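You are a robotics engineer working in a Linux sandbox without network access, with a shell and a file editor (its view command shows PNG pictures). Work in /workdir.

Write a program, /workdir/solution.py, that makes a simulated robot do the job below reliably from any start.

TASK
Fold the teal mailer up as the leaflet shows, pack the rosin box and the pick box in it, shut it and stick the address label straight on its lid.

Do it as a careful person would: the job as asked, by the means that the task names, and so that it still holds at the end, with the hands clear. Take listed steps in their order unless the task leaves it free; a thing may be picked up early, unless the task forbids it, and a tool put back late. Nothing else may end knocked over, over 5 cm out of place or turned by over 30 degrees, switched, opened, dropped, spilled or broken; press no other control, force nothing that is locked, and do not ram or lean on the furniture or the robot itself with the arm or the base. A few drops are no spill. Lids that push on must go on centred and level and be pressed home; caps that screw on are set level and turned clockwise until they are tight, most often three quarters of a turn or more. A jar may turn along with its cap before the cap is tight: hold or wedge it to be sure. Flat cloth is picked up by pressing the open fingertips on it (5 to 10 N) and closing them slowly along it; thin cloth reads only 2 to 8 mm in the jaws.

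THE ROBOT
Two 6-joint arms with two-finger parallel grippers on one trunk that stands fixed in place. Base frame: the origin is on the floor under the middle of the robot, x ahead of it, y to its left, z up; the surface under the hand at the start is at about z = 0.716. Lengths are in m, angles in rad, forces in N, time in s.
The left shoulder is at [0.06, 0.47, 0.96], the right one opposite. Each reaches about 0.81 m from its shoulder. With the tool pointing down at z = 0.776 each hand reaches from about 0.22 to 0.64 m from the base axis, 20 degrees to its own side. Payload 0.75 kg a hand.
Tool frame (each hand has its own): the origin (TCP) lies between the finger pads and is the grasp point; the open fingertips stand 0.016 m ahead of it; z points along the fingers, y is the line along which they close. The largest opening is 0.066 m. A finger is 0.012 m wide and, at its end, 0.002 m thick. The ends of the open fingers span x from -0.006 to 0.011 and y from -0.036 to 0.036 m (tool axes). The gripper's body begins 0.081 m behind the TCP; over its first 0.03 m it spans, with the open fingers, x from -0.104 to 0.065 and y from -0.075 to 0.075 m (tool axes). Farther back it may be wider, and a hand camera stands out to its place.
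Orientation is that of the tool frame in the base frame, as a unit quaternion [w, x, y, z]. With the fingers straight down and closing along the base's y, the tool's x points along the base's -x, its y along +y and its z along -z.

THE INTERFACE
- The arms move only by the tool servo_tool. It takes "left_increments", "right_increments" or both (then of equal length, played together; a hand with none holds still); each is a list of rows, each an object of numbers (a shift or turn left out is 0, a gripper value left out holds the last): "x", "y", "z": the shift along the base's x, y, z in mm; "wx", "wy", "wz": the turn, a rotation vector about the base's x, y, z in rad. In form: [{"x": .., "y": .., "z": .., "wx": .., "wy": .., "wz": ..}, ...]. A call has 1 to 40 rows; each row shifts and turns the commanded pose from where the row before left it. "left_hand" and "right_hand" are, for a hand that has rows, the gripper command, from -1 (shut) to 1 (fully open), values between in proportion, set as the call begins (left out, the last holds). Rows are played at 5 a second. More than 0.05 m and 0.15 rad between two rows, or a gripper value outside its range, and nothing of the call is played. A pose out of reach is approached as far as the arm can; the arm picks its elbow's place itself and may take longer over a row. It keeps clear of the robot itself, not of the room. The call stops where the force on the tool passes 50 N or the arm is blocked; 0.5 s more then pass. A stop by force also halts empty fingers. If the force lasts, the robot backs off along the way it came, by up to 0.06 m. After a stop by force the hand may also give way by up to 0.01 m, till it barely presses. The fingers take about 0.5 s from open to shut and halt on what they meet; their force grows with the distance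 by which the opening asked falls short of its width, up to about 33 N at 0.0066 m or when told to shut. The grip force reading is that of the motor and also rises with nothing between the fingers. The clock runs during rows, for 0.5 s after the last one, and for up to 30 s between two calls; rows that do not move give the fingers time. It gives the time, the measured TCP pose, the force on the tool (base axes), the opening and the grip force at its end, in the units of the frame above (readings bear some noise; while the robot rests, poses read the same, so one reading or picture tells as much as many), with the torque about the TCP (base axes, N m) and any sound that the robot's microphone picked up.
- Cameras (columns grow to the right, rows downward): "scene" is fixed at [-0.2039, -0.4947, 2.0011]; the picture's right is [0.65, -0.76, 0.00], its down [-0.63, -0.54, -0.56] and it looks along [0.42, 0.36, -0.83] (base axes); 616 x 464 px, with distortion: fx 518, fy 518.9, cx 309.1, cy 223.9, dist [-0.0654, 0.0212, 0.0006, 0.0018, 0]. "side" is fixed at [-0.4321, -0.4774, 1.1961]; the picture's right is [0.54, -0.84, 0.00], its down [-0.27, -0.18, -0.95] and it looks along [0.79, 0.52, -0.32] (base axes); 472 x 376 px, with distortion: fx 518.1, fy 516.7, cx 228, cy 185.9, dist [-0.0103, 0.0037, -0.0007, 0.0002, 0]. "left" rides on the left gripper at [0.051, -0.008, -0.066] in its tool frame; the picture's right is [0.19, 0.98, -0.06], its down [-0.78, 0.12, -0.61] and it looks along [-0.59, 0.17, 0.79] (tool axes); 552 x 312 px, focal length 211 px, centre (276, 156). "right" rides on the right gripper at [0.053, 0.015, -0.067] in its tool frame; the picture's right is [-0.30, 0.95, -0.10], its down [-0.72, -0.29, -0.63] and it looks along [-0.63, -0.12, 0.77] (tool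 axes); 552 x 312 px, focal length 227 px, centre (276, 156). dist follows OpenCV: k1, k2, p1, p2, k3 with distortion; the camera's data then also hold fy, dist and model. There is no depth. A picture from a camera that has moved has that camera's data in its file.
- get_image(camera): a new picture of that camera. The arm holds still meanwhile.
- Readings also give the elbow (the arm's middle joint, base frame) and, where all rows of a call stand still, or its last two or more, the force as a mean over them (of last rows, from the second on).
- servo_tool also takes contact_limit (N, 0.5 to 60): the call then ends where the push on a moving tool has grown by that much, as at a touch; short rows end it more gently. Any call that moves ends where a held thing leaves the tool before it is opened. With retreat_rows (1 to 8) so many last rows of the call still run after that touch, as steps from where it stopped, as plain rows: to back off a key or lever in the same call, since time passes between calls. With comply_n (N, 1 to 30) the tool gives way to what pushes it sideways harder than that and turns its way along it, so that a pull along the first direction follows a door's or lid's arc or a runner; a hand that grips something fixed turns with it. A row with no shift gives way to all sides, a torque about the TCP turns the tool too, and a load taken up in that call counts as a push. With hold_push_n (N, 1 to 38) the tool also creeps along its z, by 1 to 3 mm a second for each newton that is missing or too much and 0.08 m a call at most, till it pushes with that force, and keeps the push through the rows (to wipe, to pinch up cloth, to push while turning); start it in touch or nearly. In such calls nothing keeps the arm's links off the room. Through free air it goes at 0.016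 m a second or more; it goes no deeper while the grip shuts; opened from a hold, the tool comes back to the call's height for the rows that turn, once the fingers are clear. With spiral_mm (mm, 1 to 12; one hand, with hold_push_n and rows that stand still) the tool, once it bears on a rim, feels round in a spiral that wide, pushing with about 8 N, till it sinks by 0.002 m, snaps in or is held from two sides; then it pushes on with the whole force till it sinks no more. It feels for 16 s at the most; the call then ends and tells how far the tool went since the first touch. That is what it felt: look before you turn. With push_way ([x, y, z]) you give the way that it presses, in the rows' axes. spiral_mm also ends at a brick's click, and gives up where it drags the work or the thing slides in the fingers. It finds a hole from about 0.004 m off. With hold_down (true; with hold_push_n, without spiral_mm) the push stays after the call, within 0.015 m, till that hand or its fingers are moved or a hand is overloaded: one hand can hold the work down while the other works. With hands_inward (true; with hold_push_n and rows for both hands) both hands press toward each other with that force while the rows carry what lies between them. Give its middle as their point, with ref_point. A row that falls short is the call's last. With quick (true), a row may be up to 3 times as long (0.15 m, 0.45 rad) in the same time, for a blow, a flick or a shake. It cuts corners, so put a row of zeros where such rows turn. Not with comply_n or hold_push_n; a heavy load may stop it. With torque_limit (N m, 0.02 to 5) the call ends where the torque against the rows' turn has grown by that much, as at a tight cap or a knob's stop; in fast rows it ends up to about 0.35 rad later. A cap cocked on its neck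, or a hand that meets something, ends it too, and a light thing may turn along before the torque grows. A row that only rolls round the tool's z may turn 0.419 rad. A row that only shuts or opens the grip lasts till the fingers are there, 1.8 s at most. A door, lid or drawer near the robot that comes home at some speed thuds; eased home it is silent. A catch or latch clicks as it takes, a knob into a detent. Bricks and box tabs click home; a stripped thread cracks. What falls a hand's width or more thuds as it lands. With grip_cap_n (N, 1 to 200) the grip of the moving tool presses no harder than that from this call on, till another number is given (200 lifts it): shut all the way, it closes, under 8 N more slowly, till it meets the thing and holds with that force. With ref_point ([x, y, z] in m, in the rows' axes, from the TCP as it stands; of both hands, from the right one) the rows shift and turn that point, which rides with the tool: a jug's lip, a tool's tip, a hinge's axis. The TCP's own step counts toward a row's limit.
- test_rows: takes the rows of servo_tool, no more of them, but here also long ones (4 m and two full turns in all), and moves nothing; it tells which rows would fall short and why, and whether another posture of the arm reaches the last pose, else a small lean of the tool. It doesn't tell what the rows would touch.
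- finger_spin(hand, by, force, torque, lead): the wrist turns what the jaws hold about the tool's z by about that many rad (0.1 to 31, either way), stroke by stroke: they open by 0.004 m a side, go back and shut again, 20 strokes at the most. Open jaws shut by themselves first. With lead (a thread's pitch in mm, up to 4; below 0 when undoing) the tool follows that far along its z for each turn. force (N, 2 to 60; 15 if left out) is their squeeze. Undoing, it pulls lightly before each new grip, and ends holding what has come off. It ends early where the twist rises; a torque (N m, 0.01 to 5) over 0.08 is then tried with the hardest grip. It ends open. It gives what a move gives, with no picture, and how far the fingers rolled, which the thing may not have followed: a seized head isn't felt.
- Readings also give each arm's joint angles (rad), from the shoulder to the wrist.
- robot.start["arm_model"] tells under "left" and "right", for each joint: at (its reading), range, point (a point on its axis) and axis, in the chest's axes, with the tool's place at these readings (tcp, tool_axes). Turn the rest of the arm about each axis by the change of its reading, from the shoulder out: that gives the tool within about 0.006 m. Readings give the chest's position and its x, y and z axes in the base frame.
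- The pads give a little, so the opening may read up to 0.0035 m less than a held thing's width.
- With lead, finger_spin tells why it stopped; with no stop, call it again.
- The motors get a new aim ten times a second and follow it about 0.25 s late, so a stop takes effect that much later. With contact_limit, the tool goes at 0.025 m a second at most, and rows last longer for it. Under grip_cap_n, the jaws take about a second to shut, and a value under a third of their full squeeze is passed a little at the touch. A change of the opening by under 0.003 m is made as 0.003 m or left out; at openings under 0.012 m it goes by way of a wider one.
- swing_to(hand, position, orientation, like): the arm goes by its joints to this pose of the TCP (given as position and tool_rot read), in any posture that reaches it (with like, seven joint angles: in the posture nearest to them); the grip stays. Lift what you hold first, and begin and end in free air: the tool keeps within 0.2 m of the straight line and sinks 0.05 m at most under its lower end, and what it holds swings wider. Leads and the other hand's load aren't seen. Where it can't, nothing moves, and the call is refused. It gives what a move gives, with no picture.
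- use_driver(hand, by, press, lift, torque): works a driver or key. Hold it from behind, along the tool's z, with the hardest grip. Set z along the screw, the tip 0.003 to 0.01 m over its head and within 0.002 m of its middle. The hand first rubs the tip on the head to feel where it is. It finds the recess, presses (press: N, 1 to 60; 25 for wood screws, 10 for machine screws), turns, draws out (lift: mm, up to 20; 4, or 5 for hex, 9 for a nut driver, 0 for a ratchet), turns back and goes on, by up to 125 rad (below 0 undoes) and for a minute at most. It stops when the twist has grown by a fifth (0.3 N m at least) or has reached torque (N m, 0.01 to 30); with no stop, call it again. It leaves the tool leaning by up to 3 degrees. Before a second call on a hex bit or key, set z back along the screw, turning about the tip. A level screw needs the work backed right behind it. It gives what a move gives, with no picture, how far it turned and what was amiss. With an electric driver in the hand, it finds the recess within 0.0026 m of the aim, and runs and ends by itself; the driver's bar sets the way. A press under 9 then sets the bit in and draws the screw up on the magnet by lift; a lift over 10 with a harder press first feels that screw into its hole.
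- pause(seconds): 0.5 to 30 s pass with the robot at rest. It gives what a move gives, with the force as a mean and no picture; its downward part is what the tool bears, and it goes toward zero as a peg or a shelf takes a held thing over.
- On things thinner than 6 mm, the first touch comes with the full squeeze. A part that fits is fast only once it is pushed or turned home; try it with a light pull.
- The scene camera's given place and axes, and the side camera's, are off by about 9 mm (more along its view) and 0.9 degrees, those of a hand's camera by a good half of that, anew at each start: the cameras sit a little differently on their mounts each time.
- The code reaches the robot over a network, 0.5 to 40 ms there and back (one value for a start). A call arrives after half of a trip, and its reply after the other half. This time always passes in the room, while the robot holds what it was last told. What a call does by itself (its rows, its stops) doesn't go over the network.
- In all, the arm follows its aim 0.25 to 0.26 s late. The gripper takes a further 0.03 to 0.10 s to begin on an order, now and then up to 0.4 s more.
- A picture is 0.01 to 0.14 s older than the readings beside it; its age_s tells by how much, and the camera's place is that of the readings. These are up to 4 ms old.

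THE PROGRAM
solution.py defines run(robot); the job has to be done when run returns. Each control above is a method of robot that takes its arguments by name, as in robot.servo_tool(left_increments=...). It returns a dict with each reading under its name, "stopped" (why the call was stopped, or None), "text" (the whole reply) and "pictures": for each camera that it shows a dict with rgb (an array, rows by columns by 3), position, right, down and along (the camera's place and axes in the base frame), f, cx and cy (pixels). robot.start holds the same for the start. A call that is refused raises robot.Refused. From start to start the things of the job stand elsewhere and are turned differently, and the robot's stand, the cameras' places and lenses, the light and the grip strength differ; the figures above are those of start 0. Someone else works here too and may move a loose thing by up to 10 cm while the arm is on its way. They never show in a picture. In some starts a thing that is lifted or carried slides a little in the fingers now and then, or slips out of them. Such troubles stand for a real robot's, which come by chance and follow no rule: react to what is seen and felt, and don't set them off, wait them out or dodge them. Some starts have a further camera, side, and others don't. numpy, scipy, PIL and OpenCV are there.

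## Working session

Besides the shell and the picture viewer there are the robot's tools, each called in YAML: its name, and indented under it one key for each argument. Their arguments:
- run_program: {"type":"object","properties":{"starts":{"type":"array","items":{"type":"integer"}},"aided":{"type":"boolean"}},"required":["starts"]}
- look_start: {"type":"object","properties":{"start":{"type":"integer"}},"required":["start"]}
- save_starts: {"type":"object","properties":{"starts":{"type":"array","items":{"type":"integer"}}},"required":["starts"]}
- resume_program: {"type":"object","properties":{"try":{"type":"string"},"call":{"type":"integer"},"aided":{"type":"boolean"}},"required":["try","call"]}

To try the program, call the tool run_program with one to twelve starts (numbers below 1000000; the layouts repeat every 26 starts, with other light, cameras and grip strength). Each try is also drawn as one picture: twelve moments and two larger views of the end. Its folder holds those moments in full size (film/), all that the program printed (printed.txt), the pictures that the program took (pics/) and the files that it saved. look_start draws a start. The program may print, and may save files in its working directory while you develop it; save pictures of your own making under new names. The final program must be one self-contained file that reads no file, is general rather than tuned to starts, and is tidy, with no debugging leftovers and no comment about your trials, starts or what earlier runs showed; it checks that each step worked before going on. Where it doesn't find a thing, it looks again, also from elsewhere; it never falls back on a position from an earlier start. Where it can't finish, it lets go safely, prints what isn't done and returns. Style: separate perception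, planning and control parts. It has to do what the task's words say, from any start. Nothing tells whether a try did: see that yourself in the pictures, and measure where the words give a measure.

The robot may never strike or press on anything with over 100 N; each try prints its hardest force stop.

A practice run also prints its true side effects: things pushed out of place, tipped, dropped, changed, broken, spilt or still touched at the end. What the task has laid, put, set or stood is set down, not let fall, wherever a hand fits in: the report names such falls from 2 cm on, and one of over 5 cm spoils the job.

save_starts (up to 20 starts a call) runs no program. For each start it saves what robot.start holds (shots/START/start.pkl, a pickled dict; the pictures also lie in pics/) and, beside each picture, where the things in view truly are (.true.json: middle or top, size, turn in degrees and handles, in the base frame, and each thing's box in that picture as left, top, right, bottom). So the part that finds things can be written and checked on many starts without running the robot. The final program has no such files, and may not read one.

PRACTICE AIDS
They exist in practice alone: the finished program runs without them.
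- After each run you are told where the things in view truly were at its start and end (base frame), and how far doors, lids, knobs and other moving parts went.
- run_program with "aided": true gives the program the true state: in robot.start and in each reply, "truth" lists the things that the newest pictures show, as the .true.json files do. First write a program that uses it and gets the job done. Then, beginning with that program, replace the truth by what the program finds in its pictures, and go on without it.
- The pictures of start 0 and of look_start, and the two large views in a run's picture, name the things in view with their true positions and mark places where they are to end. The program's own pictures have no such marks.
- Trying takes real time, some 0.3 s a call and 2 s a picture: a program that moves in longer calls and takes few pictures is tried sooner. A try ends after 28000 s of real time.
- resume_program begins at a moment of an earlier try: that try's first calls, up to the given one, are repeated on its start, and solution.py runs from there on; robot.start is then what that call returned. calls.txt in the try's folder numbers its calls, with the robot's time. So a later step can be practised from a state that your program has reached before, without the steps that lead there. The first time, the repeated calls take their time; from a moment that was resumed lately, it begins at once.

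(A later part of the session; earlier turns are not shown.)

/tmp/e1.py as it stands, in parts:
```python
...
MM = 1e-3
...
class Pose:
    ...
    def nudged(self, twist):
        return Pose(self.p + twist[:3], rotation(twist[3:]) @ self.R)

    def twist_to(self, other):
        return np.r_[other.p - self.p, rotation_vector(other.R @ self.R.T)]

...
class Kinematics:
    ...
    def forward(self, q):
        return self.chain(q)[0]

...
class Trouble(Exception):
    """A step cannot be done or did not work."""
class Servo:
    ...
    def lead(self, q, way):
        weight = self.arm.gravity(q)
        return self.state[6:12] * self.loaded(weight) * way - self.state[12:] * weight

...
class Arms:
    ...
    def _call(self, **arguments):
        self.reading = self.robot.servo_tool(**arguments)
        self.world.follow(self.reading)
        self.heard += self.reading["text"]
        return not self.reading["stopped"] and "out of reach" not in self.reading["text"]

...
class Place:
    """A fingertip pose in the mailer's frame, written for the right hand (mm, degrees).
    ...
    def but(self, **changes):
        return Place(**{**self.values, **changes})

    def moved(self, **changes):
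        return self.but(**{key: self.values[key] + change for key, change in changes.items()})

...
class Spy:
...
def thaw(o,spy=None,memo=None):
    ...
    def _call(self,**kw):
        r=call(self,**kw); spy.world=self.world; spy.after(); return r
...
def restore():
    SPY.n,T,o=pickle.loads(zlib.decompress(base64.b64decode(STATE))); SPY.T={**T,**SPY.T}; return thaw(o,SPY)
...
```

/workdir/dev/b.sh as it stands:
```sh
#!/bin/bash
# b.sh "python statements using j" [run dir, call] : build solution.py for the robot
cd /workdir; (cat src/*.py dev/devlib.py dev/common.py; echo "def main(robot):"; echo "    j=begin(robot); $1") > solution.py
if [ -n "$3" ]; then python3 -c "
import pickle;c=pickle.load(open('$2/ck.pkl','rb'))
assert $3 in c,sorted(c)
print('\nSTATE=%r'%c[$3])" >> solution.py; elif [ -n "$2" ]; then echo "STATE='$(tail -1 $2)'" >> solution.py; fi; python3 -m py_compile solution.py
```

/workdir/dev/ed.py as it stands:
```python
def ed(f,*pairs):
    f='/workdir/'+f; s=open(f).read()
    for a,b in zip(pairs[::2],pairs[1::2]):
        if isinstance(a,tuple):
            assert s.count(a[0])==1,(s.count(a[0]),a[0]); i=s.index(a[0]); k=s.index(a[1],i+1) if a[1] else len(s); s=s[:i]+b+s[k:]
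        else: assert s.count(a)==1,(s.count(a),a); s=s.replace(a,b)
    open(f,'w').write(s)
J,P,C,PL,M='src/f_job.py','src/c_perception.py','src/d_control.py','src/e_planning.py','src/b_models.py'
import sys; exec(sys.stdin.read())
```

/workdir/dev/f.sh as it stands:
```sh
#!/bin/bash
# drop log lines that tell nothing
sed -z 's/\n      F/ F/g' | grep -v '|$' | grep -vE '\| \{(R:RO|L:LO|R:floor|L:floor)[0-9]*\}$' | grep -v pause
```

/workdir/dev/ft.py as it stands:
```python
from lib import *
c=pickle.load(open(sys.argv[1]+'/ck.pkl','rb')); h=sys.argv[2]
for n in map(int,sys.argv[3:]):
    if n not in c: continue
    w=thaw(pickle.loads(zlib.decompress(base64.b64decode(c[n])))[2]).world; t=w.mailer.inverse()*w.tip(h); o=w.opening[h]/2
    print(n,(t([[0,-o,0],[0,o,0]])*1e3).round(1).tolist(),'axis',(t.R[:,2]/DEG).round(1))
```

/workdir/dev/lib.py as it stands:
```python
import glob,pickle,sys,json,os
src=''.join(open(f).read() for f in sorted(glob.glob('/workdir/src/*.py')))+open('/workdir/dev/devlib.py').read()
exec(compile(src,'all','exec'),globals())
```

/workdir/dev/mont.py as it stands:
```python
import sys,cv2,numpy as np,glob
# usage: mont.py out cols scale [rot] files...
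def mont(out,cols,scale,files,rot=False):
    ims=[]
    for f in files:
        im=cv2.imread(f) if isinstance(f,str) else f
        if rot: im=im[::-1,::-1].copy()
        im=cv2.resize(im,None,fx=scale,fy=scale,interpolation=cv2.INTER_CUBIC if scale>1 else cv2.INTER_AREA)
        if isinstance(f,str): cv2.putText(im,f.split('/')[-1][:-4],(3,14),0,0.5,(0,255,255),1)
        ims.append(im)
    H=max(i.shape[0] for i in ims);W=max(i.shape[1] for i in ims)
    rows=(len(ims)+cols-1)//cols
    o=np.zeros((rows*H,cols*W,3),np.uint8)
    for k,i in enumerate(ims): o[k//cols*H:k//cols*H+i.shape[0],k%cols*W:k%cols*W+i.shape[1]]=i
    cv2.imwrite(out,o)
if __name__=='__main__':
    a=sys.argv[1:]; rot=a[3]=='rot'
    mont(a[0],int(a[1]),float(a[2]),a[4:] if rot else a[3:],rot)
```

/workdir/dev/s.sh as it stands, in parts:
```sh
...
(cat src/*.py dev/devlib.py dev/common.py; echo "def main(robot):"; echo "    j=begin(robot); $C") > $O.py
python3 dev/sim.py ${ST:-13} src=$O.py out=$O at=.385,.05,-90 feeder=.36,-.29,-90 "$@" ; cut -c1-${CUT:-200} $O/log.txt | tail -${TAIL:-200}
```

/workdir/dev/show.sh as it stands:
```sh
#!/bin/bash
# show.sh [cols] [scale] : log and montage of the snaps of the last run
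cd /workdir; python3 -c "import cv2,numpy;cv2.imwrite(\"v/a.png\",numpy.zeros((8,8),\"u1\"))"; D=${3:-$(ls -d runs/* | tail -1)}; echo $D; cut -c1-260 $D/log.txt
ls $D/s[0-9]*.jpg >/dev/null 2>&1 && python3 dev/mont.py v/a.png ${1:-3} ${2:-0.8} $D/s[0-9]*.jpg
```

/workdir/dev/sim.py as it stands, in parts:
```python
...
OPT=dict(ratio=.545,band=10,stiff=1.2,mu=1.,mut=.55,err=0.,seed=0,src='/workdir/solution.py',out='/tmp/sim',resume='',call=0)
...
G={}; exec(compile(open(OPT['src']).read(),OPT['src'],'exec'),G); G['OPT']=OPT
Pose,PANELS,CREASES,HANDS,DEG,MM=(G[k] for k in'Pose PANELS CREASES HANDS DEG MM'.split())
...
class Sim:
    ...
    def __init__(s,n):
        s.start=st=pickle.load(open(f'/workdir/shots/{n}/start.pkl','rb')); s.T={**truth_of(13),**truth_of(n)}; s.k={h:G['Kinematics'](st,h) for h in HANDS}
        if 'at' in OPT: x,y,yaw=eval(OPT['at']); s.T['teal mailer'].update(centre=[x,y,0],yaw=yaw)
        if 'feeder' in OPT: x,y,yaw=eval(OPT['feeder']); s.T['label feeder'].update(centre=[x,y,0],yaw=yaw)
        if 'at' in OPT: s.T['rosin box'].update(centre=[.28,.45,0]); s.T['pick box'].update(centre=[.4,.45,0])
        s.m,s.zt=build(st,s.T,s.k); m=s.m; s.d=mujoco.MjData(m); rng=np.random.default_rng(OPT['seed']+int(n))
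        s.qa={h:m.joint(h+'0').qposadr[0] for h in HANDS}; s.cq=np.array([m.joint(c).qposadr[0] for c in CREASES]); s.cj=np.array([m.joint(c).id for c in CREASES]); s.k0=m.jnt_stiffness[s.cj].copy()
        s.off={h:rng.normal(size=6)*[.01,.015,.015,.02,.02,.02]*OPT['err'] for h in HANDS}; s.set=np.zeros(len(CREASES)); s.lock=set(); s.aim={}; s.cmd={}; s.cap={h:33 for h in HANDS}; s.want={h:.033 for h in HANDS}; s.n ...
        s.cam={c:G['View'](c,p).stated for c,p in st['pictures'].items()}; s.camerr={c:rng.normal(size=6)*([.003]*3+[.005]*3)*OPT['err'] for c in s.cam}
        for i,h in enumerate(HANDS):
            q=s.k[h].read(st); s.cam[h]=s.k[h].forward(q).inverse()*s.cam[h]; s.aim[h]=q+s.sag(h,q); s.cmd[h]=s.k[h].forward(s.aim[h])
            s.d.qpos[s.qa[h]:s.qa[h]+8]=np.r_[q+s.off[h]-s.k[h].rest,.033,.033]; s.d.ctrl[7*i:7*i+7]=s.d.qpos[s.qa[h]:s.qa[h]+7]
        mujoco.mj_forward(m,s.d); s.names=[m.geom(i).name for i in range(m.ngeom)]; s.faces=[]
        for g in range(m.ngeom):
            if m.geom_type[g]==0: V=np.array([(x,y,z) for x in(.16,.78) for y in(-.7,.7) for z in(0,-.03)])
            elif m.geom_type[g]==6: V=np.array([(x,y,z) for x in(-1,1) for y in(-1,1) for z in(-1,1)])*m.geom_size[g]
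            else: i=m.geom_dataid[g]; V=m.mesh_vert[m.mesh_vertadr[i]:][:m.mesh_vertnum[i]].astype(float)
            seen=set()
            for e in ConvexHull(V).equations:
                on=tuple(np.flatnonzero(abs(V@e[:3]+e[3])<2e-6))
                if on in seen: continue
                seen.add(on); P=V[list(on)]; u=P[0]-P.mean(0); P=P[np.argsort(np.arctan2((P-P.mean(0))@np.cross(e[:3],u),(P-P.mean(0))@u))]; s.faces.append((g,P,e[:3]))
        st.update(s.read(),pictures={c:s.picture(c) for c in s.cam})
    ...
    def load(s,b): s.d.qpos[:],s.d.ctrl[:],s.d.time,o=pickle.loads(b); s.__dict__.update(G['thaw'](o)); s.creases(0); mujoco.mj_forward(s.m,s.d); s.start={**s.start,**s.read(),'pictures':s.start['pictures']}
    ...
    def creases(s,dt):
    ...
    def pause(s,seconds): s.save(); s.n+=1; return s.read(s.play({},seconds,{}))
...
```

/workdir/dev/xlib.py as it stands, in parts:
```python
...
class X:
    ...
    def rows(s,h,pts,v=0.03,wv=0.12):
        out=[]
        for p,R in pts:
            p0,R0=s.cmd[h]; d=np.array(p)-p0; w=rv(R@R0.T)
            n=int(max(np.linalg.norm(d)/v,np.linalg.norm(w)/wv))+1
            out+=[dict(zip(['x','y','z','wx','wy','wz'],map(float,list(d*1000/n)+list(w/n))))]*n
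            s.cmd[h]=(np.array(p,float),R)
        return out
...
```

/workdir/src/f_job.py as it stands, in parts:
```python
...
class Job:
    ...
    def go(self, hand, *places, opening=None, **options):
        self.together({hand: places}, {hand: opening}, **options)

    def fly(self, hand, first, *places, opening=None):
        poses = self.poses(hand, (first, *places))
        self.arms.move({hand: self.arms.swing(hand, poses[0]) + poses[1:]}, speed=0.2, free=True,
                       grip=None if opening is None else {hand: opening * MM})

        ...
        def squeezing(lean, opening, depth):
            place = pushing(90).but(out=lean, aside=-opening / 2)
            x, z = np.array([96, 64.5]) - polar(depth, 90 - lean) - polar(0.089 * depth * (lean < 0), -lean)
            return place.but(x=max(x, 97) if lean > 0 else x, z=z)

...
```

```bash
cd /workdir; dev/show.sh | dev/f.sh | cut -c1-150
```

```text
runs/048_start9
122 L -126,-60,16 e-1,-4,-2 w47.5 | front=105 back=93? lid=1? LFE=4? LBE=95 LO=-4 LT=2 LI=1 LW=1? RFE=-28 RBE=-17 RO=1 RT=1 RW=-1 M386,-5,733/-89/tilt
   tips [[-126.4, -83.5, 16.2], [-126.1, -36.0, 15.9]] ff 0.1
F [-2.2, 2.3, 3.1]
123 snap left | front=105? back=93? lid=1? LFE=21 LBE=95 LO=-4 LT=2 LI=1 LW=1? RFE=-28 RBE=-17 RO=1 RT=1 RW=-1 M386,-5,733/-89/tilt1
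124 L -117,-46,25 e-1,-4,0 | LFE=51 LT=1 RO=3 M386,-5,736/-89/tilt3
   tips [[-117.2, -69.8, 24.7], [-117.0, -22.3, 24.3]] ff 0.1
F [-5.4, 2.1, 2.8]
125 snap left | front=105? back=93? lid=1? LFE=51 LBE=95 LO=-4 LT=1 LI=1 LW=1? RFE=-28 RBE=-17 RO=3 RT=1 RW=-1 M386,-5,736/-89/tilt3
126 L -110,-40,27 | front=93 LFE=64 LO=-2 M386,-5,732/-89
   tips [[-110.3, -64.0, 27.4], [-110.5, -16.2, 27.0]] ff 0.0
F [-4.1, 4.4, 2.6]
127 snap left | front=93 back=93? lid=1? LFE=64 LBE=95 LO=-2 LT=1 LI=1 LW=1? RFE=-28 RBE=-17 RT=1 RW=-1? M386,-5,732/-89
128 L -103,-38,31 | LFE=76
   tips [[-103.1, -61.8, 30.8], [-103.1, -14.0, 30.7]] ff 0.2
F [-2.3, 3.7, 2.9]
129 snap left | front=93 back=93? lid=1? LFE=76 LBE=95 LO=-2 LT=1 LI=1 LW=1? RFE=-28 RBE=-17 RT=1 RW=-1? M386,-5,732/-89
130 L -88,-40,35 | front=89 LFE=98
   tips [[-88.2, -63.8, 34.9], [-88.1, -16.0, 34.9]] ff 0.4
F [-2.3, 3.3, 2.8]
131 snap left | front=89 back=93? lid=1? LFE=98 LBE=95 LO=-2 LT=1 LI=1 LW=1? RFE=-28 RBE=-17 RT=1 RW=-1? M386,-5,732/-89
132 L -75,-47,35 | front=82 LFE=119 LO=-1
   tips [[-74.5, -70.6, 35.5], [-74.6, -22.8, 35.5]] ff 0.7
F [-2.2, 3.6, 2.6]
133 snap left | front=82 back=93? lid=1? LFE=119 LBE=95 LO=-1 LT=1 LI=1? LW=1? RFE=-28 RBE=-17 RT=1 RW=-1 M386,-5,732/-89
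```

View /workdir/v/a.png

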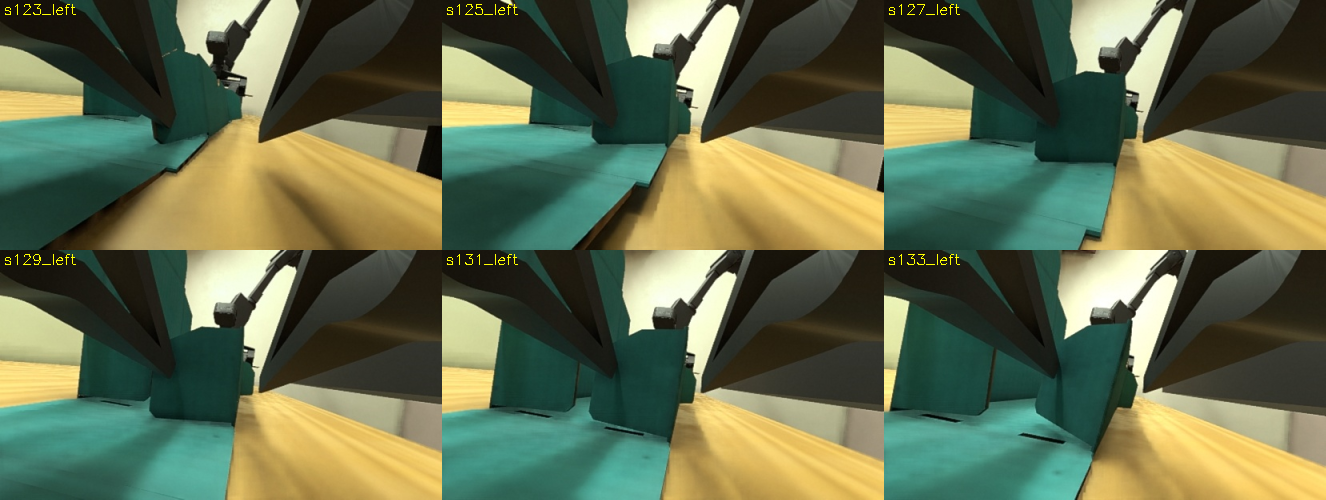

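```bash
cd /workdir
python3 dev/ed.py <<'E'
ed(J,("            track = ((41, -12","            pinch = path[-1]"),'''            track = ((36, -26, 10, 46), (39, 0, 11, 47), (34, 22, 19, 52), (25, 35, 26, 55), (12, 40, 32, 58),
                     (-3, 38, 35, 60), (-16, 31, 36, 61), (-23, 19, 37, 62))
            path = [Place(90 + x, end * (54 - y), z, out=out, aside=-24 * end) for x, y, z, out in track]
            start = path[0].but(x=100, y=106 * end, z=16, out=50, aside=0)
            self.fly(hand, start.moved(x=55, z=100), start.moved(x=30, z=50), start, opening=0)
            self.go(hand, start.but(x=115, y=96 * end), path[0].but(aside=0), path[1].but(aside=0))
            self.go(hand, path[2], opening=48)
            self.go(hand, *path[3:], speed=0.03)
''','''        self.arms.robot.pause(seconds=20)
        self.go(hand, *path[:8:-1]''','''        self.arms.robot.pause(seconds=4)
        self.go(hand, *path[:8:-1]''')
E
dev/b.sh "
    p=Place(67,-35,37,out=62,aside=24);j.go('left',p);q=p.but(y=-50,aside=0);j.go('left',q,q,q,opening=9);j.arms.robot.pause(seconds=2)
    j.go('left',p,p.but(x=87,y=-16),p.but(x=135,y=-18,z=42),p.but(x=145,y=-18,z=110),opening=48);j.fly('left',PARKED);j.unhold('right')
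    j.fold_ears('right');j.fold_side('left',HOLD);j.fold_side('right',HOLD_WALL);snap('scene','left','right')" runs/048_start9 133
```

```text
(no output)
```

resume_program:
  try: "048_start9"
  call: 133
  aided: true

```text
start 9: the program ran to its end; ended at 467 s after 77 calls; force stops 0; side effects: none; picture: runs/049_start9/film.png
truly, at the start (base frame, m): teal mailer middle [0.273, -0.071, 0.731], turned -81.0 degrees; rosin box middle [0.26, 0.251, 0.741], turned -62.0 degrees; teal mailer inside top [0.277, -0.071, 0.733], turned -81.0 degrees; pick box middle [0.383, 0.3, 0.739], turned 56.0 degrees; address label middle [0.334, -0.361, 0.805], turned -89.0 degrees; teal mailer left inner wall middle [0.242, 0.12, 0.731], turned to 0.0 degrees (shut 90.0, open 0.0); teal mailer left back ear middle [0.338, 0.054, 0.731], turned to 0.0 degrees (shut 90.0, open 0.0); teal mailer left wall top middle [0.248, 0.086, 0.731], turned to 0.0 degrees (shut 90.0, open 0.0); teal mailer left outer wall middle [0.253, 0.052, 0.731], turned to -0.0 degrees (shut 90.0, open 0.0); teal mailer left lid wing middle [0.424, 0.059, 0.731], turned to 0.0 degrees (shut 90.0, open 0.0); teal mailer right outer wall middle [0.292, -0.195, 0.731], turned to -0.0 degrees (shut 90.0, open 0.0); teal mailer right back ear middle [0.374, -0.17, 0.731], turned to 0.0 degrees (shut 90.0, open 0.0); teal mailer right wall top middle [0.298, -0.229, 0.731], turned to 0.0 degrees (shut 90.0, open 0.0); teal mailer right inner wall middle [0.303, -0.263, 0.731], turned to 0.0 degrees (shut 90.0, open 0.0); teal mailer right front ear middle [0.208, -0.197, 0.731], turned to -0.0 degrees (shut 90.0, open 0.0); teal mailer back wall middle [0.357, -0.058,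 0.731], turned to -0.0 degrees (shut 90.0, open 0.0)
truly, at the end (base frame, m): teal mailer middle [0.361, 0.046, 0.731], turned -86.0 degrees; rosin box middle [0.26, 0.251, 0.741], turned -62.0 degrees; teal mailer inside top [0.365, 0.047, 0.733], turned -86.0 degrees; pick box middle [0.383, 0.3, 0.739], turned 56.0 degrees; address label middle [0.334, -0.361, 0.805], turned -89.0 degrees; teal mailer right inner wall middle [0.375, -0.147, 0.733], turned to 1.0 degrees (shut 90.0, open 0.0); teal mailer right wall top middle [0.372, -0.113, 0.731], turned to 0.9 degrees (shut 90.0, open 0.0); teal mailer right outer wall middle [0.37, -0.078, 0.731], turned to 0.1 degrees (shut 90.0, open 0.0); teal mailer right front ear middle [0.337, -0.044, 0.762], turned to 93.9 degrees (shut 90.0, open 0.0); teal mailer right back ear middle [0.401, -0.04, 0.764], turned to 93.3 degrees (shut 90.0, open 0.0); teal mailer left wall top middle [0.353, 0.178, 0.784], turned to 50.6 degrees (shut 90.0, open 0.0); teal mailer left lid wing middle [0.42, 0.156, 0.846], turned to 1.0 degrees (shut 90.0, open 0.0); teal mailer left inner wall middle [0.355, 0.147, 0.793], turned to 66.2 degrees (shut 90.0, open 0.0); teal mailer right lid wing middle [0.435, -0.054, 0.846], turned to 1.4 degrees (shut 90.0, open 0.0); teal mailer left outer wall middle [0.354, 0.159, 0.756], turned to 51.6 degrees (shut 90.0, open 0.0); teal mailer left front ear middle [0.325, 0.134, 0.762], turned to 89.3 degrees (shut 90.0, open 0.0)
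truly, parts that move: teal mailer left inner wall turns from 90 (shut) to 0 (open) degrees: 0 at the start, 0 to 119.3 on the way, 66.2 at the end; teal mailer left back ear turns from 90 (shut) to 0 (open) degrees: 0 at the start, 0 to 95.3 on the way, 89 at the end; teal mailer left wall top turns from 90 (shut) to 0 (open) degrees: 0 at the start, -0.4 to 90.8 on the way, 50.6 at the end; teal mailer left outer wall turns from 90 (shut) to 0 (open) degrees: -0 at the start, -4 to 90.5 on the way, 51.6 at the end; teal mailer left lid wing turns from 90 (shut) to 0 (open) degrees: 0 at the start, 0 to 1 on the way, 1 at the end; teal mailer right outer wall turns from 90 (shut) to 0 (open) degrees: -0 at the start, -8 to 2.7 on the way, 0.1 at the end; teal mailer right back ear turns from 90 (shut) to 0 (open) degrees: 0 at the start, -16.7 to 165.9 on the way, 93.3 at the end; teal mailer right wall top turns from 90 (shut) to 0 (open) degrees: 0 at the start, 0 to 5.2 on the way, 0.9 at the end
```

```bash
cd /workdir; dev/show.sh | dev/f.sh | grep -v '^   true' | cut -c1-150
```

```text
runs/049_start9
134 L -68,-58,36 w48.1 | front=78 back=93? lid=1? LFE=136 LBE=95 LT=1 LI=1? LW=1? RFE=-28 RBE=-17 RT=1 RW=-1 M386,-5,731/-89
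135 L -68,-51,37 w8.4 | front=86 LFE=167 RT=2
137 L -145,-42,110 w48.3 | LFE=95
138 L -231,-40,150 | front=84 back=87
139 R 150,3,104 e-1,3,1 w60.5 | RT=1
142 see right 164 0.8 est [386.8  -4.9 730.7] -89.1 dtip [ 0.8  1.3 -0.9] front=83 back=87 lid=2 LFE=95 LBE=95 RFE=-29 RBE=-17 RT=1 RW=-2
146 R 128,56,13 e-1,2,2 | RBE=12
147 R 126,58,19 e2,2,0 w47.8 | LO=1 RBE=33 M386,-5,733/-89/tilt1
148 R 67,59,37 | back=72 RBE=127 M387,-5,731/-89
149 R 66,51,38 w8.4 | back=90 RBE=166 RW=1 M387,-5,732/-89
151 R 144,45,112 e-1,2,1 w48.3 | RBE=94 M387,-5,731/-89
153 R 130,-55,10 | RFE=11
154 R 126,-54,17 e2,2,-2 w47.5 | LO=2 RFE=37 M387,-5,734/-89/tilt2
155 R 68,-56,37 e1,3,0 | front=78 RFE=128 M387,-5,731/-89
156 R 67,-49,37 w8.6 | front=92 RFE=166
158 R 145,-43,111 w47.8 | RFE=95
159 R 230,-40,149 | front=89 back=83
164 see left 69 0.87 est [388.3  -3.7 730.7] -88.7 dtip [ 1.4  1.5 -0.3] front=89 back=83 LFE=95 LBE=95 LT=1 RFE=95 RBE=94 RW=1
167 L -195,-1,1 e-3,-1,2 | M386,-4,731/-89
170 L -190,-2,14 e-6,-2,1 F-13,-9,28 w59.7 | LI=25
171 L -185,-1,75 w65.6 | LI=6 M387,-6,731/-89
176 see left 61 0.82 est [389.   -5.4 730.7] -88.9 dtip [1.1 0.7 0.5] front=89 back=83 LFE=95 LBE=95 LI=7 RFE=95 RBE=94 RW=1
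178 L -53,-8,107 | LT=17 LI=58
179 L -207,-21,136 | back=82 LO=24 LT=4 LI=28
181 L -62,18,71 e0,3,-3 F-2,-4,16 | LO=90 LT=40 LI=59
182 L -63,18,67 e-1,3,-1 F2,-4,30 w14.3 | LO=87 LT=82 LI=23
184 L -211,-15,144 w13.8 | back=84 LBE=91? LO=86? LT=51 LI=38
185 L -158,-3,66 w49.7 | LBE=89 LO=48
186 L -72,-1,42 e1,2,1 | LBE=95 LO=88 LT=76 LI=53
187 L -86,0,28 e1,2,2 w41.6 | LFE=91 LBE=91 LO=89 LT=91 LI=69
188 L -88,-1,29 e4,1,3 w32.1 | LFE=89 LBE=90 LT=84 LI=82 stopped in row 3 (left hand): the held thing left the tool; the commanded pose is now the mea
189 L -91,-3,28 e3,-1,2 w25.9 | LFE=90 LO=90 LT=70 LI=107 M388,-6,731/-89 stopped in row 3 (left hand): the held thing left the tool; the commanded po
190 L -92,-3,28 e3,0,2 w16.2 | LT=60 LI=119
191 L -91,-3,28 e3,0,2 w16.7 | LT=61
192 L -92,-2,29 e3,0,3 F-1,-1,21 | LI=118 RFE=94
193 L -92,-2,28 e3,0,2 F-3,-4,26 | LT=67 LI=113
194 L -92,-2,27 e3,0,1 F-3,-3,28 | LT=70 LI=110
195 L -95,-5,17 e0,-3,-9 w36.2 | LT=71 LI=104 RO=1 M389,-5,735/-90/tilt2
196 L -126,-28,102 e4,-8,-18 F16,5,-8 w37.5 | LBE=89 LT=69 LI=105 RO=-8 RT=5 RI=8 M368,32,790/-87/tilt14
197 L -232,-41,138 e-2,-1,-12 w35.9 | LFE=89 LO=52 LT=51 LI=66 RBE=93 RT=1 RI=1 M361,46,731/-86
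202 see right 72 0.91 est [363.4  46.3 730.6] -86.3 dtip [-0.4  1.   0.5] front=89 back=84 LFE=89 LBE=89 LO=52 LT=51 LI=66 RFE=94 RBE=93 RI=1 RW=1
EXC Trouble("the finger missed the flap's edge") fold_side>roll_side>pinch_up
   raise Trouble("the finger missed the flap's edge")
```

```bash
cd /workdir && python3 dev/ed.py <<'E'
ed(J,("        shut = squeezing(-19, 21, 36)","    def fold_side"),'''        return self.seat(hand, squeezing(-19, 21, 36))

    def seat(self, hand, shut):
        self.arms.heard = ""
        self.go(hand, shut, opening=0, grip_cap_n=8)
        for force in (6, 11, 16, 21, 26):
            if self.arms.heard.count("click") < 2:
                self.go(hand, shut.but(press=force, inward=-3))
        self.go(hand, shut.moved(z=4))
        self.go(hand, Place(89, -3, 32, out=-15, fore=8, twist=-90), opening=40, grip_cap_n=200)
        if self.arms.heard.count("click") < 2:
            raise Trouble("the tabs did not click into their slots")
        self.go(hand, Place(89, -3, 45, out=-8, fore=8, twist=-90), Place(89, -3, 80, fore=8, twist=-90),
                Place(130, -20, 120, fore=8, twist=-90))

''')
E
dev/b.sh "
    x,z=np.array([96,64.5])-polar(36,109)-polar(.089*36,19)
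    j.seat('left',Place(x,-3,z,out=-19,fore=8,twist=-90,aside=-10.5));j.fly('left',PARKED);j.unhold('right');j.fold_side('right',HOLD_WALL);snap('scene','left','right')" runs/049_start9 190
```

```text
(no output)
```

resume_program:
  try: "049_start9"
  call: 190
  aided: true

```text
start 9: the program ran to its end; ended at 468 s after 21 calls; force stops 0; side effects: none; picture: runs/050_start9/film.png
truly, at the start (base frame, m): teal mailer middle [0.273, -0.071, 0.731], turned -81.0 degrees; rosin box middle [0.26, 0.251, 0.741], turned -62.0 degrees; teal mailer inside top [0.277, -0.071, 0.733], turned -81.0 degrees; pick box middle [0.383, 0.3, 0.739], turned 56.0 degrees; address label middle [0.334, -0.361, 0.805], turned -89.0 degrees; teal mailer left inner wall middle [0.242, 0.12, 0.731], turned to 0.0 degrees (shut 90.0, open 0.0); teal mailer left back ear middle [0.338, 0.054, 0.731], turned to 0.0 degrees (shut 90.0, open 0.0); teal mailer left wall top middle [0.248, 0.086, 0.731], turned to 0.0 degrees (shut 90.0, open 0.0); teal mailer left outer wall middle [0.253, 0.052, 0.731], turned to -0.0 degrees (shut 90.0, open 0.0); teal mailer left lid wing middle [0.424, 0.059, 0.731], turned to 0.0 degrees (shut 90.0, open 0.0); teal mailer right outer wall middle [0.292, -0.195, 0.731], turned to -0.0 degrees (shut 90.0, open 0.0); teal mailer right back ear middle [0.374, -0.17, 0.731], turned to 0.0 degrees (shut 90.0, open 0.0); teal mailer right wall top middle [0.298, -0.229, 0.731], turned to 0.0 degrees (shut 90.0, open 0.0); teal mailer right inner wall middle [0.303, -0.263, 0.731], turned to 0.0 degrees (shut 90.0, open 0.0); teal mailer right front ear middle [0.208, -0.197, 0.731], turned to -0.0 degrees (shut 90.0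, open 0.0); teal mailer back wall middle [0.357, -0.058, 0.731], turned to -0.0 degrees (shut 90.0, open 0.0)
truly, at the end (base frame, m): teal mailer middle [0.387, -0.006, 0.731], turned -89.0 degrees; rosin box middle [0.26, 0.251, 0.741], turned -62.0 degrees; teal mailer inside top [0.391, -0.006, 0.733], turned -89.0 degrees; pick box middle [0.383, 0.3, 0.739], turned 56.0 degrees; address label middle [0.334, -0.361, 0.805], turned -89.0 degrees; teal mailer right inner wall middle [0.391, -0.2, 0.732], turned to -0.1 degrees (shut 90.0, open 0.0); teal mailer right wall top middle [0.39, -0.165, 0.731], turned to 1.2 degrees (shut 90.0, open 0.0); teal mailer right outer wall middle [0.389, -0.131, 0.731], turned to -0.0 degrees (shut 90.0, open 0.0); teal mailer right back ear middle [0.42, -0.093, 0.762], turned to 93.9 degrees (shut 90.0, open 0.0); teal mailer right front ear middle [0.358, -0.094, 0.762], turned to 94.5 degrees (shut 90.0, open 0.0); teal mailer right lid wing middle [0.445, -0.11, 0.847], turned to 1.4 degrees (shut 90.0, open 0.0); label feeder middle [0.374, -0.36, 0.767], turned -89.0 degrees; teal mailer left lid wing middle [0.441, 0.101, 0.847], turned to 1.0 degrees (shut 90.0, open 0.0); teal mailer left wall top middle [0.385, 0.085, 0.795], turned to 79.9 degrees (shut 90.0, open 0.0); teal mailer left front ear middle [0.354, 0.084, 0.762], turned to 89.6 degrees (shut 90.0, open 0.0); teal mailer left outer wall middle [0.385, 0.088, 0.763], turned to 89.6 degrees (shut 90.0, open 0.0)
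truly, parts that move: teal mailer left inner wall turns from 90 (shut) to 0 (open) degrees: 0 at the start, 0 to 119.3 on the way, 99.3 at the end; teal mailer left back ear turns from 90 (shut) to 0 (open) degrees: 0 at the start, 0 to 95.3 on the way, 89.7 at the end; teal mailer left wall top turns from 90 (shut) to 0 (open) degrees: 0 at the start, -0.4 to 90.8 on the way, 79.9 at the end; teal mailer left outer wall turns from 90 (shut) to 0 (open) degrees: -0 at the start, -1.4 to 90.5 on the way, 89.6 at the end; teal mailer left lid wing turns from 90 (shut) to 0 (open) degrees: 0 at the start, 0 to 1 on the way, 1 at the end; teal mailer right outer wall turns from 90 (shut) to 0 (open) degrees: -0 at the start, -0.1 to 0.4 on the way, -0 at the end; teal mailer right back ear turns from 90 (shut) to 0 (open) degrees: 0 at the start, -16.7 to 165.9 on the way, 93.9 at the end; teal mailer right wall top turns from 90 (shut) to 0 (open) degrees: 0 at the start, 0 to 1.8 on the way, 1.2 at the end
```

```bash
cd /workdir; dev/show.sh | dev/f.sh | grep -v '^   true' | cut -c1-150
```

```text
runs/050_start9
191 L -91,-3,28 e3,0,2 w17.0 | front=89? back=84? lid=1? LFE=90 LBE=90 LO=90 LT=61 LI=118 LW=1 RFE=95 RBE=94 RT=1 RW=1? M388,-6,731/-89
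192 L -92,-2,28 e3,0,2 F6,0,19 | LT=67 LI=113 RFE=94
193 L -92,-2,28 e3,0,1 F5,-1,23 | LT=73 LI=107
194 L -92,-2,26 e3,0,0 F3,-1,25 w17.8 | LT=81 LI=99 heard: click, click
195 L -92,-4,26 e3,-2,-4 | M387,-6,732/-89
196 L -93,-6,19 e-4,-3,-13 w40.0 | LT=80 M387,-6,731/-89
198 L -232,-42,139 e-2,-2,-11 | back=88
203 see right 81 0.83 est [388.5  -5.8 730.7] -89.2 dtip [0.  1.3 0.3] front=89 back=88 LFE=90 LBE=90 LO=90 LT=80 LI=99 RFE=94 RBE=94 RT=1 RW=1
EXC Trouble("the finger missed the flap's edge") fold_side>roll_side>pinch_up
   raise Trouble("the finger missed the flap's edge")
```

```bash
cd /workdir && tail -14 runs/050_start9/log.txt | cut -c1-140; grep -E '^(16[4-9]|20[3-9]) ' runs/049_start9/log.txt | cut -c1-100; python3 dev/ft.py runs/050_start9 right 204 205 206 207 208; python3 dev/ft.py runs/049_start9 left 165 166 167 168 169; python3 - <<'E'
import sys; sys.path.insert(0,'dev')
from lib import *
c=pickle.load(open('runs/050_start9/ck.pkl','rb'))
for n in (196,197,198):
    j=thaw(pickle.loads(zlib.decompress(base64.b64decode(c[n])))[2]); s=j.arms.servos['left']; w=j.world; q=w.joints['left']; a=w.arms['left']
    print(n,(a.forward(q).twist_to(s.command)*1e3).round(1),'sag',(a.forward(q).twist_to(a.forward(q+s.lead(q,0)))*1e3).round(1),'lead',(a.forward(q).twist_to(a.forward(q+s.lead(q,s.way)))*1e3).round(1))
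E
```

```text
200 R 214,-24,184 e-16,16,34 |
201 R 177,12,65 e-15,12,34 w65.6 |
   true front=89 back=88 lid=1 LFE=90 LBE=90 LO=90 LT=80 LI=99 LW=1 RFE=94 RBE=94 RT=1 RW=1 M387,-6,731/-89
203 see right 81 0.83 est [388.5  -5.8 730.7] -89.2 dtip [0.  1.3 0.3] front=89 back=88 LFE=90 LBE=90 LO=90 LT=80 LI=99 RFE=94 RBE=94 RT=1 R
204 R 175,11,41 e-17,11,35 |
205 R 175,11,41 e-17,11,34 |
206 R 176,11,39 e-16,11,33 |
207 R 176,11,39 e-16,11,33 |
208 R 186,0,21 e-6,0,20 |
209 R 185,0,20 e-7,0,21 |
210 R 184,2,23 e-8,2,23 |
211 R 184,2,23 e-8,2,23 w0.0 |
EXC Trouble("the finger missed the flap's edge") fold_side>roll_side>pinch_up
   raise Trouble("the finger missed the flap's edge")
164 see left 69 0.87 est [388.3  -3.7 730.7] -88.7 dtip [ 1.4  1.5 -0.3] front=89 back=83 LFE=95 LBE
165 L -193,-1,6 |
166 L -193,0,2 F8,8,17 |
167 L -195,-1,1 e-3,-1,2 | M386,-4,731/-89
168 L -195,-2,1 e-3,-2,0 F-2,-3,17 |
169 L -193,-2,1 e-1,-2,1 F1,-1,16 w60.5 |
203 R 177,11,40 e-15,11,34 |
204 R 177,12,40 e-15,12,34 |
205 R 176,12,40 e-16,12,33 |
206 R 176,13,40 e-16,13,34 |
207 R 188,1,19 e-4,1,18 |
208 R 185,0,17 e-7,0,18 |
209 R 186,1,19 e-5,1,20 |
204 [[142.5, 11.3, 42.6], [208.0, 11.5, 40.1]] axis [ -2.2  -4.6 -57.1]
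205 [[142.5, 11.0, 41.8], [208.0, 11.3, 39.5]] axis [ -2.   -4.5 -57.1]
206 [[142.8, 11.2, 40.3], [208.4, 11.4, 37.9]] axis [ -2.   -4.6 -57.1]
207 [[142.9, 11.1, 40.4], [208.5, 11.3, 38.4]] axis [ -1.8  -4.5 -57.1]
208 [[152.9, -0.3, 21.1], [218.5, -0.1, 21.0]] axis [ -0.   -6.6 -56.9]
165 [[-225.6, -1.1, 5.9], [-159.7, -0.4, 5.9]] axis [ -0.   -0.3 -57.3]
166 [[-226.4, 0.4, 1.8], [-160.5, 0.5, 1.8]] axis [ -0.    0.  -57.3]
167 [[-227.3, -0.7, -1.0], [-161.8, -1.8, 3.1]] axis [  3.6  -0.1 -57.2]
168 [[-228.0, -2.2, -0.5], [-162.1, -2.1, 1.7]] axis [  2.   -0.3 -57.3]
169 [[-222.9, -2.4, -0.4], [-162.4, -2.2, 1.9]] axis [  2.2  -0.3 -57.3]
196 [  8.2 -10.2  35.8 -69.  -34.8   6.6] sag [  4.1  -5.8  14.4 -25.7 -18.5  -0.3] lead [  5.6  -7.1  23.  -42.  -24.1  -1.9]
197 [  5.3  -3.8  29.6 -49.4 -29.6  10. ] sag [  2.9  -3.8  11.3 -22.1 -17.2   0. ] lead [  2.3  -1.8  17.5 -28.  -19.1   0.2]
198 [  3.1  -2.3  11.5 -27.3 -24.5   7.5] sag [  3.5  -2.9   7.9 -16.  -18.8   0.4] lead [  3.1  -1.9  11.5 -26.5 -25.6   9.4]
```

```bash
cd /workdir
python3 - <<'E'
import sys; sys.path.insert(0,'dev')
from lib import *
c=pickle.load(open('runs/044_start9/ck.pkl','rb'))
j=thaw(pickle.loads(zlib.decompress(base64.b64decode(c[88])))[2]); print(j.arms.reading['text'][-420:])
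E
python3 dev/ed.py <<'E'
ed(C,'''        self.rebook(q)

    def rebook(self, q):
        """Guess the robot's own command anew, after it has set it by itself."""
        self.command = self.arm.forward(q + self.lead(q, self.way))
''','''        self.rebook(arm.forward(q + self.lead(q, self.way)), 12 * MM)

    def rebook(self, command, doubt):
        """Take over a command that the robot has set by itself."""
        self.command = command
''',"np.diag([0.012] * 3 + [0.04] * 3) ** 2","np.diag([doubt] * 3 + [3.3 * doubt] * 3) ** 2",
('''        self.heard += self.reading["text"]''','    def joint_path'),'''        self.heard += self.reading["text"]
        return not self.reading["stopped"] and "out of reach" not in self.reading["text"]

    def _take_over(self, moving):
        """After a stop both commands are the measured poses: book that, and restore an idle hand's."""
        for hand, servo in self.servos.items():
            wanted, measured = servo.command, servo.arm.forward(self.world.joints[hand])
            if hand in moving or self.reading["stopped"]:
                servo.rebook(measured, (2 if self.reading["stopped"] else 12) * MM)
            if hand not in moving:
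                idle, owed = hand, servo.command.twist_to(wanted)
        if len(moving) == 1 and self.reading["stopped"]:
            self.servos[idle].command = self.servos[idle].command.nudged(owed)
            self._call(**{idle + "_increments": [row(owed / 3)] * 3})

''','''            rows.append(dict(zip(("x", "y", "z", "wx", "wy", "wz"), np.r_[step[:3] / MM, step[3:]].tolist())))
''','''            rows.append(row(step))
''','''class Servo:''','''def row(twist):
    return dict(zip(("x", "y", "z", "wx", "wy", "wz"), np.r_[twist[:3] / MM, twist[3:]].tolist()))


class Servo:''','''            for hand in paths:
                self.servos[hand].rebook(self.world.joints[hand])
                self.push[hand] = np.zeros(6)
''','','''            if carrying or not slipped:''','''            self._take_over(paths)
            if carrying or not slipped:''')
ed(J,"for force in (6, 11, 16, 21, 26):","for force in (12, 18, 23, 28, 33):")
E
dev/b.sh "
    s=j.arms.servos['right'];s.rebook(s.command,.03);j.fly('right',PARKED,opening=66);j.fly('right',PARKED.moved(x=-40,z=-30));j.fold_side('right',HOLD_WALL);snap('scene','left','right')" runs/050_start9 203
```

```text
 -0.52, 0.849, 0.024]
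right_contact_force: [3.9, 3.0, 0.0]
right_moment: [-0.06, 0.1, 0.01]
right_width: 0.0599
right_finger_force: 0.1
right_joint angles: [0.586, 0.093, 0.0, 2.053, 0.058, 0.805, -0.548]
right_elbow: [0.1332, -0.4219, 1.2531]
left joints allow a turn about the tool's z of: [0.175, -2.618]
chest position: [-0.0001, 0.0001, 0.9599]
chest axes: [[1.0, 0.0, 0.0002], [0.0, 1.0, 0.0], [-0.0002, 0.0, 1.0]]
```

resume_program:
  try: "050_start9"
  call: 203
  aided: true

```text
start 9: the program ran to its end; ended at 558 s after 49 calls; force stops 0; side effects: none; picture: runs/051_start9/film.png
truly, at the start (base frame, m): teal mailer middle [0.273, -0.071, 0.731], turned -81.0 degrees; rosin box middle [0.26, 0.251, 0.741], turned -62.0 degrees; teal mailer inside top [0.277, -0.071, 0.733], turned -81.0 degrees; pick box middle [0.383, 0.3, 0.739], turned 56.0 degrees; address label middle [0.334, -0.361, 0.805], turned -89.0 degrees; teal mailer left inner wall middle [0.242, 0.12, 0.731], turned to 0.0 degrees (shut 90.0, open 0.0); teal mailer left back ear middle [0.338, 0.054, 0.731], turned to 0.0 degrees (shut 90.0, open 0.0); teal mailer left wall top middle [0.248, 0.086, 0.731], turned to 0.0 degrees (shut 90.0, open 0.0); teal mailer left outer wall middle [0.253, 0.052, 0.731], turned to -0.0 degrees (shut 90.0, open 0.0); teal mailer left lid wing middle [0.424, 0.059, 0.731], turned to 0.0 degrees (shut 90.0, open 0.0); teal mailer right outer wall middle [0.292, -0.195, 0.731], turned to -0.0 degrees (shut 90.0, open 0.0); teal mailer right back ear middle [0.374, -0.17, 0.731], turned to 0.0 degrees (shut 90.0, open 0.0); teal mailer right wall top middle [0.298, -0.229, 0.731], turned to 0.0 degrees (shut 90.0, open 0.0); teal mailer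 right inner wall middle [0.303, -0.263, 0.731], turned to 0.0 degrees (shut 90.0, open 0.0); teal mailer right front ear middle [0.208, -0.197, 0.731], turned to -0.0 degrees (shut 90.0, open 0.0); teal mailer back wall middle [0.357, -0.058, 0.731], turned to -0.0 degrees (shut 90.0, open 0.0)
truly, at the end (base frame, m): teal mailer middle [0.388, -0.004, 0.731], turned -89.0 degrees; rosin box middle [0.26, 0.251, 0.741], turned -62.0 degrees; teal mailer inside top [0.392, -0.004, 0.733], turned -89.0 degrees; pick box middle [0.383, 0.3, 0.739], turned 56.0 degrees; address label middle [0.334, -0.361, 0.805], turned -89.0 degrees; teal mailer left lid wing middle [0.44, 0.102, 0.847], turned to 0.9 degrees (shut 90.0, open 0.0); teal mailer right lid wing middle [0.445, -0.108, 0.847], turned to 1.4 degrees (shut 90.0, open 0.0); teal mailer left wall top middle [0.386, 0.086, 0.794], turned to 95.0 degrees (shut 90.0, open 0.0); teal mailer right wall top middle [0.391, -0.095, 0.795], turned to 80.5 degrees (shut 90.0, open 0.0); label feeder middle [0.374, -0.36, 0.767], turned -89.0 degrees; teal mailer left outer wall middle [0.386, 0.089, 0.763], turned to 89.6 degrees (shut 90.0, open 0.0); teal mailer right outer wall middle [0.391, -0.098, 0.763], turned to 89.6 degrees (shut 90.0, open 0.0); teal mailer left inner wall middle [0.386, 0.082, 0.763], turned to 85.1 degrees (shut 90.0, open 0.0); teal mailer right inner wall middle [0.39, -0.091, 0.764], turned to 99.2 degrees (shut 90.0, open 0.0); teal mailer right back ear middle [0.421, -0.094, 0.762], turned to 89.5 degrees (shut 90.0, open 0.0); teal mailer tuck flap middle [0.443, -0.003, 0.927], turned to 0.1 degrees (shut 90.0, open 0.0)
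truly, parts that move: teal mailer left inner wall turns from 90 (shut) to 0 (open) degrees: 0 at the start, 0 to 119.3 on the way, 85.1 at the end; teal mailer left back ear turns from 90 (shut) to 0 (open) degrees: 0 at the start, 0 to 0 on the way, 0 at the end; teal mailer left wall top turns from 90 (shut) to 0 (open) degrees: 0 at the start, 0 to 95.1 on the way, 95 at the end; teal mailer left outer wall turns from 90 (shut) to 0 (open) degrees: -0 at the start, -0 to 90.4 on the way, 89.6 at the end; teal mailer left lid wing turns from 90 (shut) to 0 (open) degrees: 0 at the start, 0 to 1 on the way, 0.9 at the end; teal mailer right outer wall turns from 90 (shut) to 0 (open) degrees: -0 at the start, -0 to 90.4 on the way, 89.6 at the end; teal mailer right back ear turns from 90 (shut) to 0 (open) degrees: 0 at the start, 0 to 94 on the way, 89.5 at the end; teal mailer right wall top turns from 90 (shut) to 0 (open) degrees: 0 at the start, -0.3 to 98.4 on the way, 80.5 at the end
```

```bash
cd /workdir; dev/show.sh | dev/f.sh | grep -v '^   true' | cut -c1-150
```

```text
runs/051_start9
204 R 216,-24,184 e-14,16,34 w65.6 | front=89? back=88? lid=1? LFE=90 LBE=90? LO=90 LT=80 LI=99 LW=1 RFE=94 RBE=94 RT=1 RW=1 M387,-6,731/-89
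208 see right 65 0.73 est [388.1  -5.5 730.8] -89.1 dtip [ 0.8  1.4 -0.1] front=89 back=88 LFE=90 LBE=90 LO=90 LT=80 LI=99 RFE=94 RBE=94 RT=1 RW=1
213 R 194,-2,2 e2,-2,3 w65.1 | M386,-7,731/-89
216 R 189,-2,14 e5,-2,1 F12,-11,29 w59.9 | RI=24
217 R 187,-1,75 w65.9 | RI=6 M387,-5,731/-89
220 L -72,-10,67 F-7,-4,40 | LT=94 LI=86
222 see right 80 0.78 est [389.   -4.4 730.7] -88.6 dtip [0.7 2.3 0.2] front=89 back=88 LFE=90 LBE=90 LO=90 LT=94 LI=86 RFE=94 RBE=94 RI=6 RW=1
223 R 195,-9,4 | M387,-5,731/-88
224 R 53,-9,106 | RT=26 RI=50
225 R 207,-21,137 | RT=9 RI=22
226 R 201,15,62 w14.0 | RO=23
227 R 62,15,68 e0,0,-6 | RO=90 RT=78 RI=25
228 R 62,15,66 F3,-9,36 w15.1 | RO=89 RT=98 RI=23
230 R 212,-15,145 w14.0 | RO=90? RT=58 RI=25 M388,-5,731/-88
231 R 159,-6,64 e0,-2,-2 w50.0 | RBE=93 RO=51
232 R 73,-2,41 | RFE=95 RBE=94 RO=89 RT=92 RI=37
233 R 86,-1,28 e-1,0,2 w41.8 | RFE=90 RBE=90 RT=98 RI=62
234 R 87,-2,29 e-5,0,4 w31.6 | RO=90 RT=82 RI=85 stopped in row 3 (right hand): the held thing left the tool; the commanded pose is now the measured o
235 L -70,-10,67 F3,0,27 | RT=81
236 R 89,0,36 e-6,2,10 w24.6 | RFE=91 RO=89 RT=75 RI=96 M388,-5,732/-88 stopped in row 2 (right hand): the held thing left the tool; the commanded pos
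237 L -71,-9,67 F1,-2,28 | RFE=90 RT=76 RI=95
238 R 89,0,35 e-5,2,9 | LT=95 RFE=89 RBE=89 M388,-5,731/-88
239 R 89,0,41 e-6,2,15 w13.5 | RFE=90 RBE=90 RO=90 RT=60 RI=119 M388,-5,734/-88/tilt2
240 R 90,0,38 e-5,2,12 w14.3 | LI=85 RT=64 RI=116 M388,-5,732/-88/tilt1
241 R 91,0,36 e-4,2,10 F-10,5,15 w15.4 | RT=73 RI=107 M388,-5,731/-88
242 R 91,0,35 e-4,2,9 F-4,1,16 | RT=77 RI=103
243 R 90,0,35 e-4,2,9 F-5,0,19 | RT=80 RI=100 heard: click, click
244 R 89,-1,39 e-6,2,9 | LI=86 M388,-5,734/-88/tilt2
245 R 83,0,47 e-6,3,15 w40.0 | LI=85 RI=99 M388,-5,732/-88/tilt1
246 R 124,-18,133 e-6,2,13 | back=89
248 L -129,-22,108 e3,3,10 | M388,-4,731/-89
252 snap scene left right | front=89? back=89? lid=1? LFE=90? LBE=90? LO=90 LT=95 LI=85 LW=1 RFE=90? RBE=90 RO=90 RT=80 RI=99 RW=1 M388,-4,731/-89
```

```bash
cd /workdir
python3 dev/ed.py <<'E'
ed(C,'''            wanted, measured = servo.command, servo.arm.forward(self.world.joints[hand])
            if hand in moving or self.reading["stopped"]:
                servo.rebook(measured, (2 if self.reading["stopped"] else 12) * MM)
''','''            wanted = servo.command
            if hand in moving or self.reading["stopped"]:
                servo.rebook(self.world.joints[hand])
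''','''        self.rebook(arm.forward(q + self.lead(q, self.way)), 12 * MM)

    def rebook(self, command, doubt):
        """Take over a command that the robot has set by itself."""
        self.command = command
''','''        self.rebook(q)

    def rebook(self, q):
        """Guess the robot's own command anew, after it has set it by itself."""
        self.command = self.arm.forward(q + self.lead(q, 0))
''',"np.diag([doubt] * 3 + [3.3 * doubt] * 3) ** 2","np.diag([0.012] * 3 + [0.04] * 3) ** 2")
ed('dev/sim.py',"        mujoco.mj_forward(m,s.d); s.names","""        if 'fold' in OPT:
            for i,c in enumerate(CREASES):
                v=eval('dict('+OPT['fold']+')').get(G['SHORT'][c],0 if c in('lid','tuck') or 'wing' in c else 90); s.d.qpos[s.cq[i]]=s.set[i]=v*DEG
            s.lock={h for h in HANDS if h[0].upper()+'O' not in OPT['fold']}; s.creases(0)
        mujoco.mj_forward(m,s.d); s.names""")
E
python3 dev/mont.py v/a.png 3 0.8 runs/051_start9/s2*.jpg
```

```text
(no output)
```

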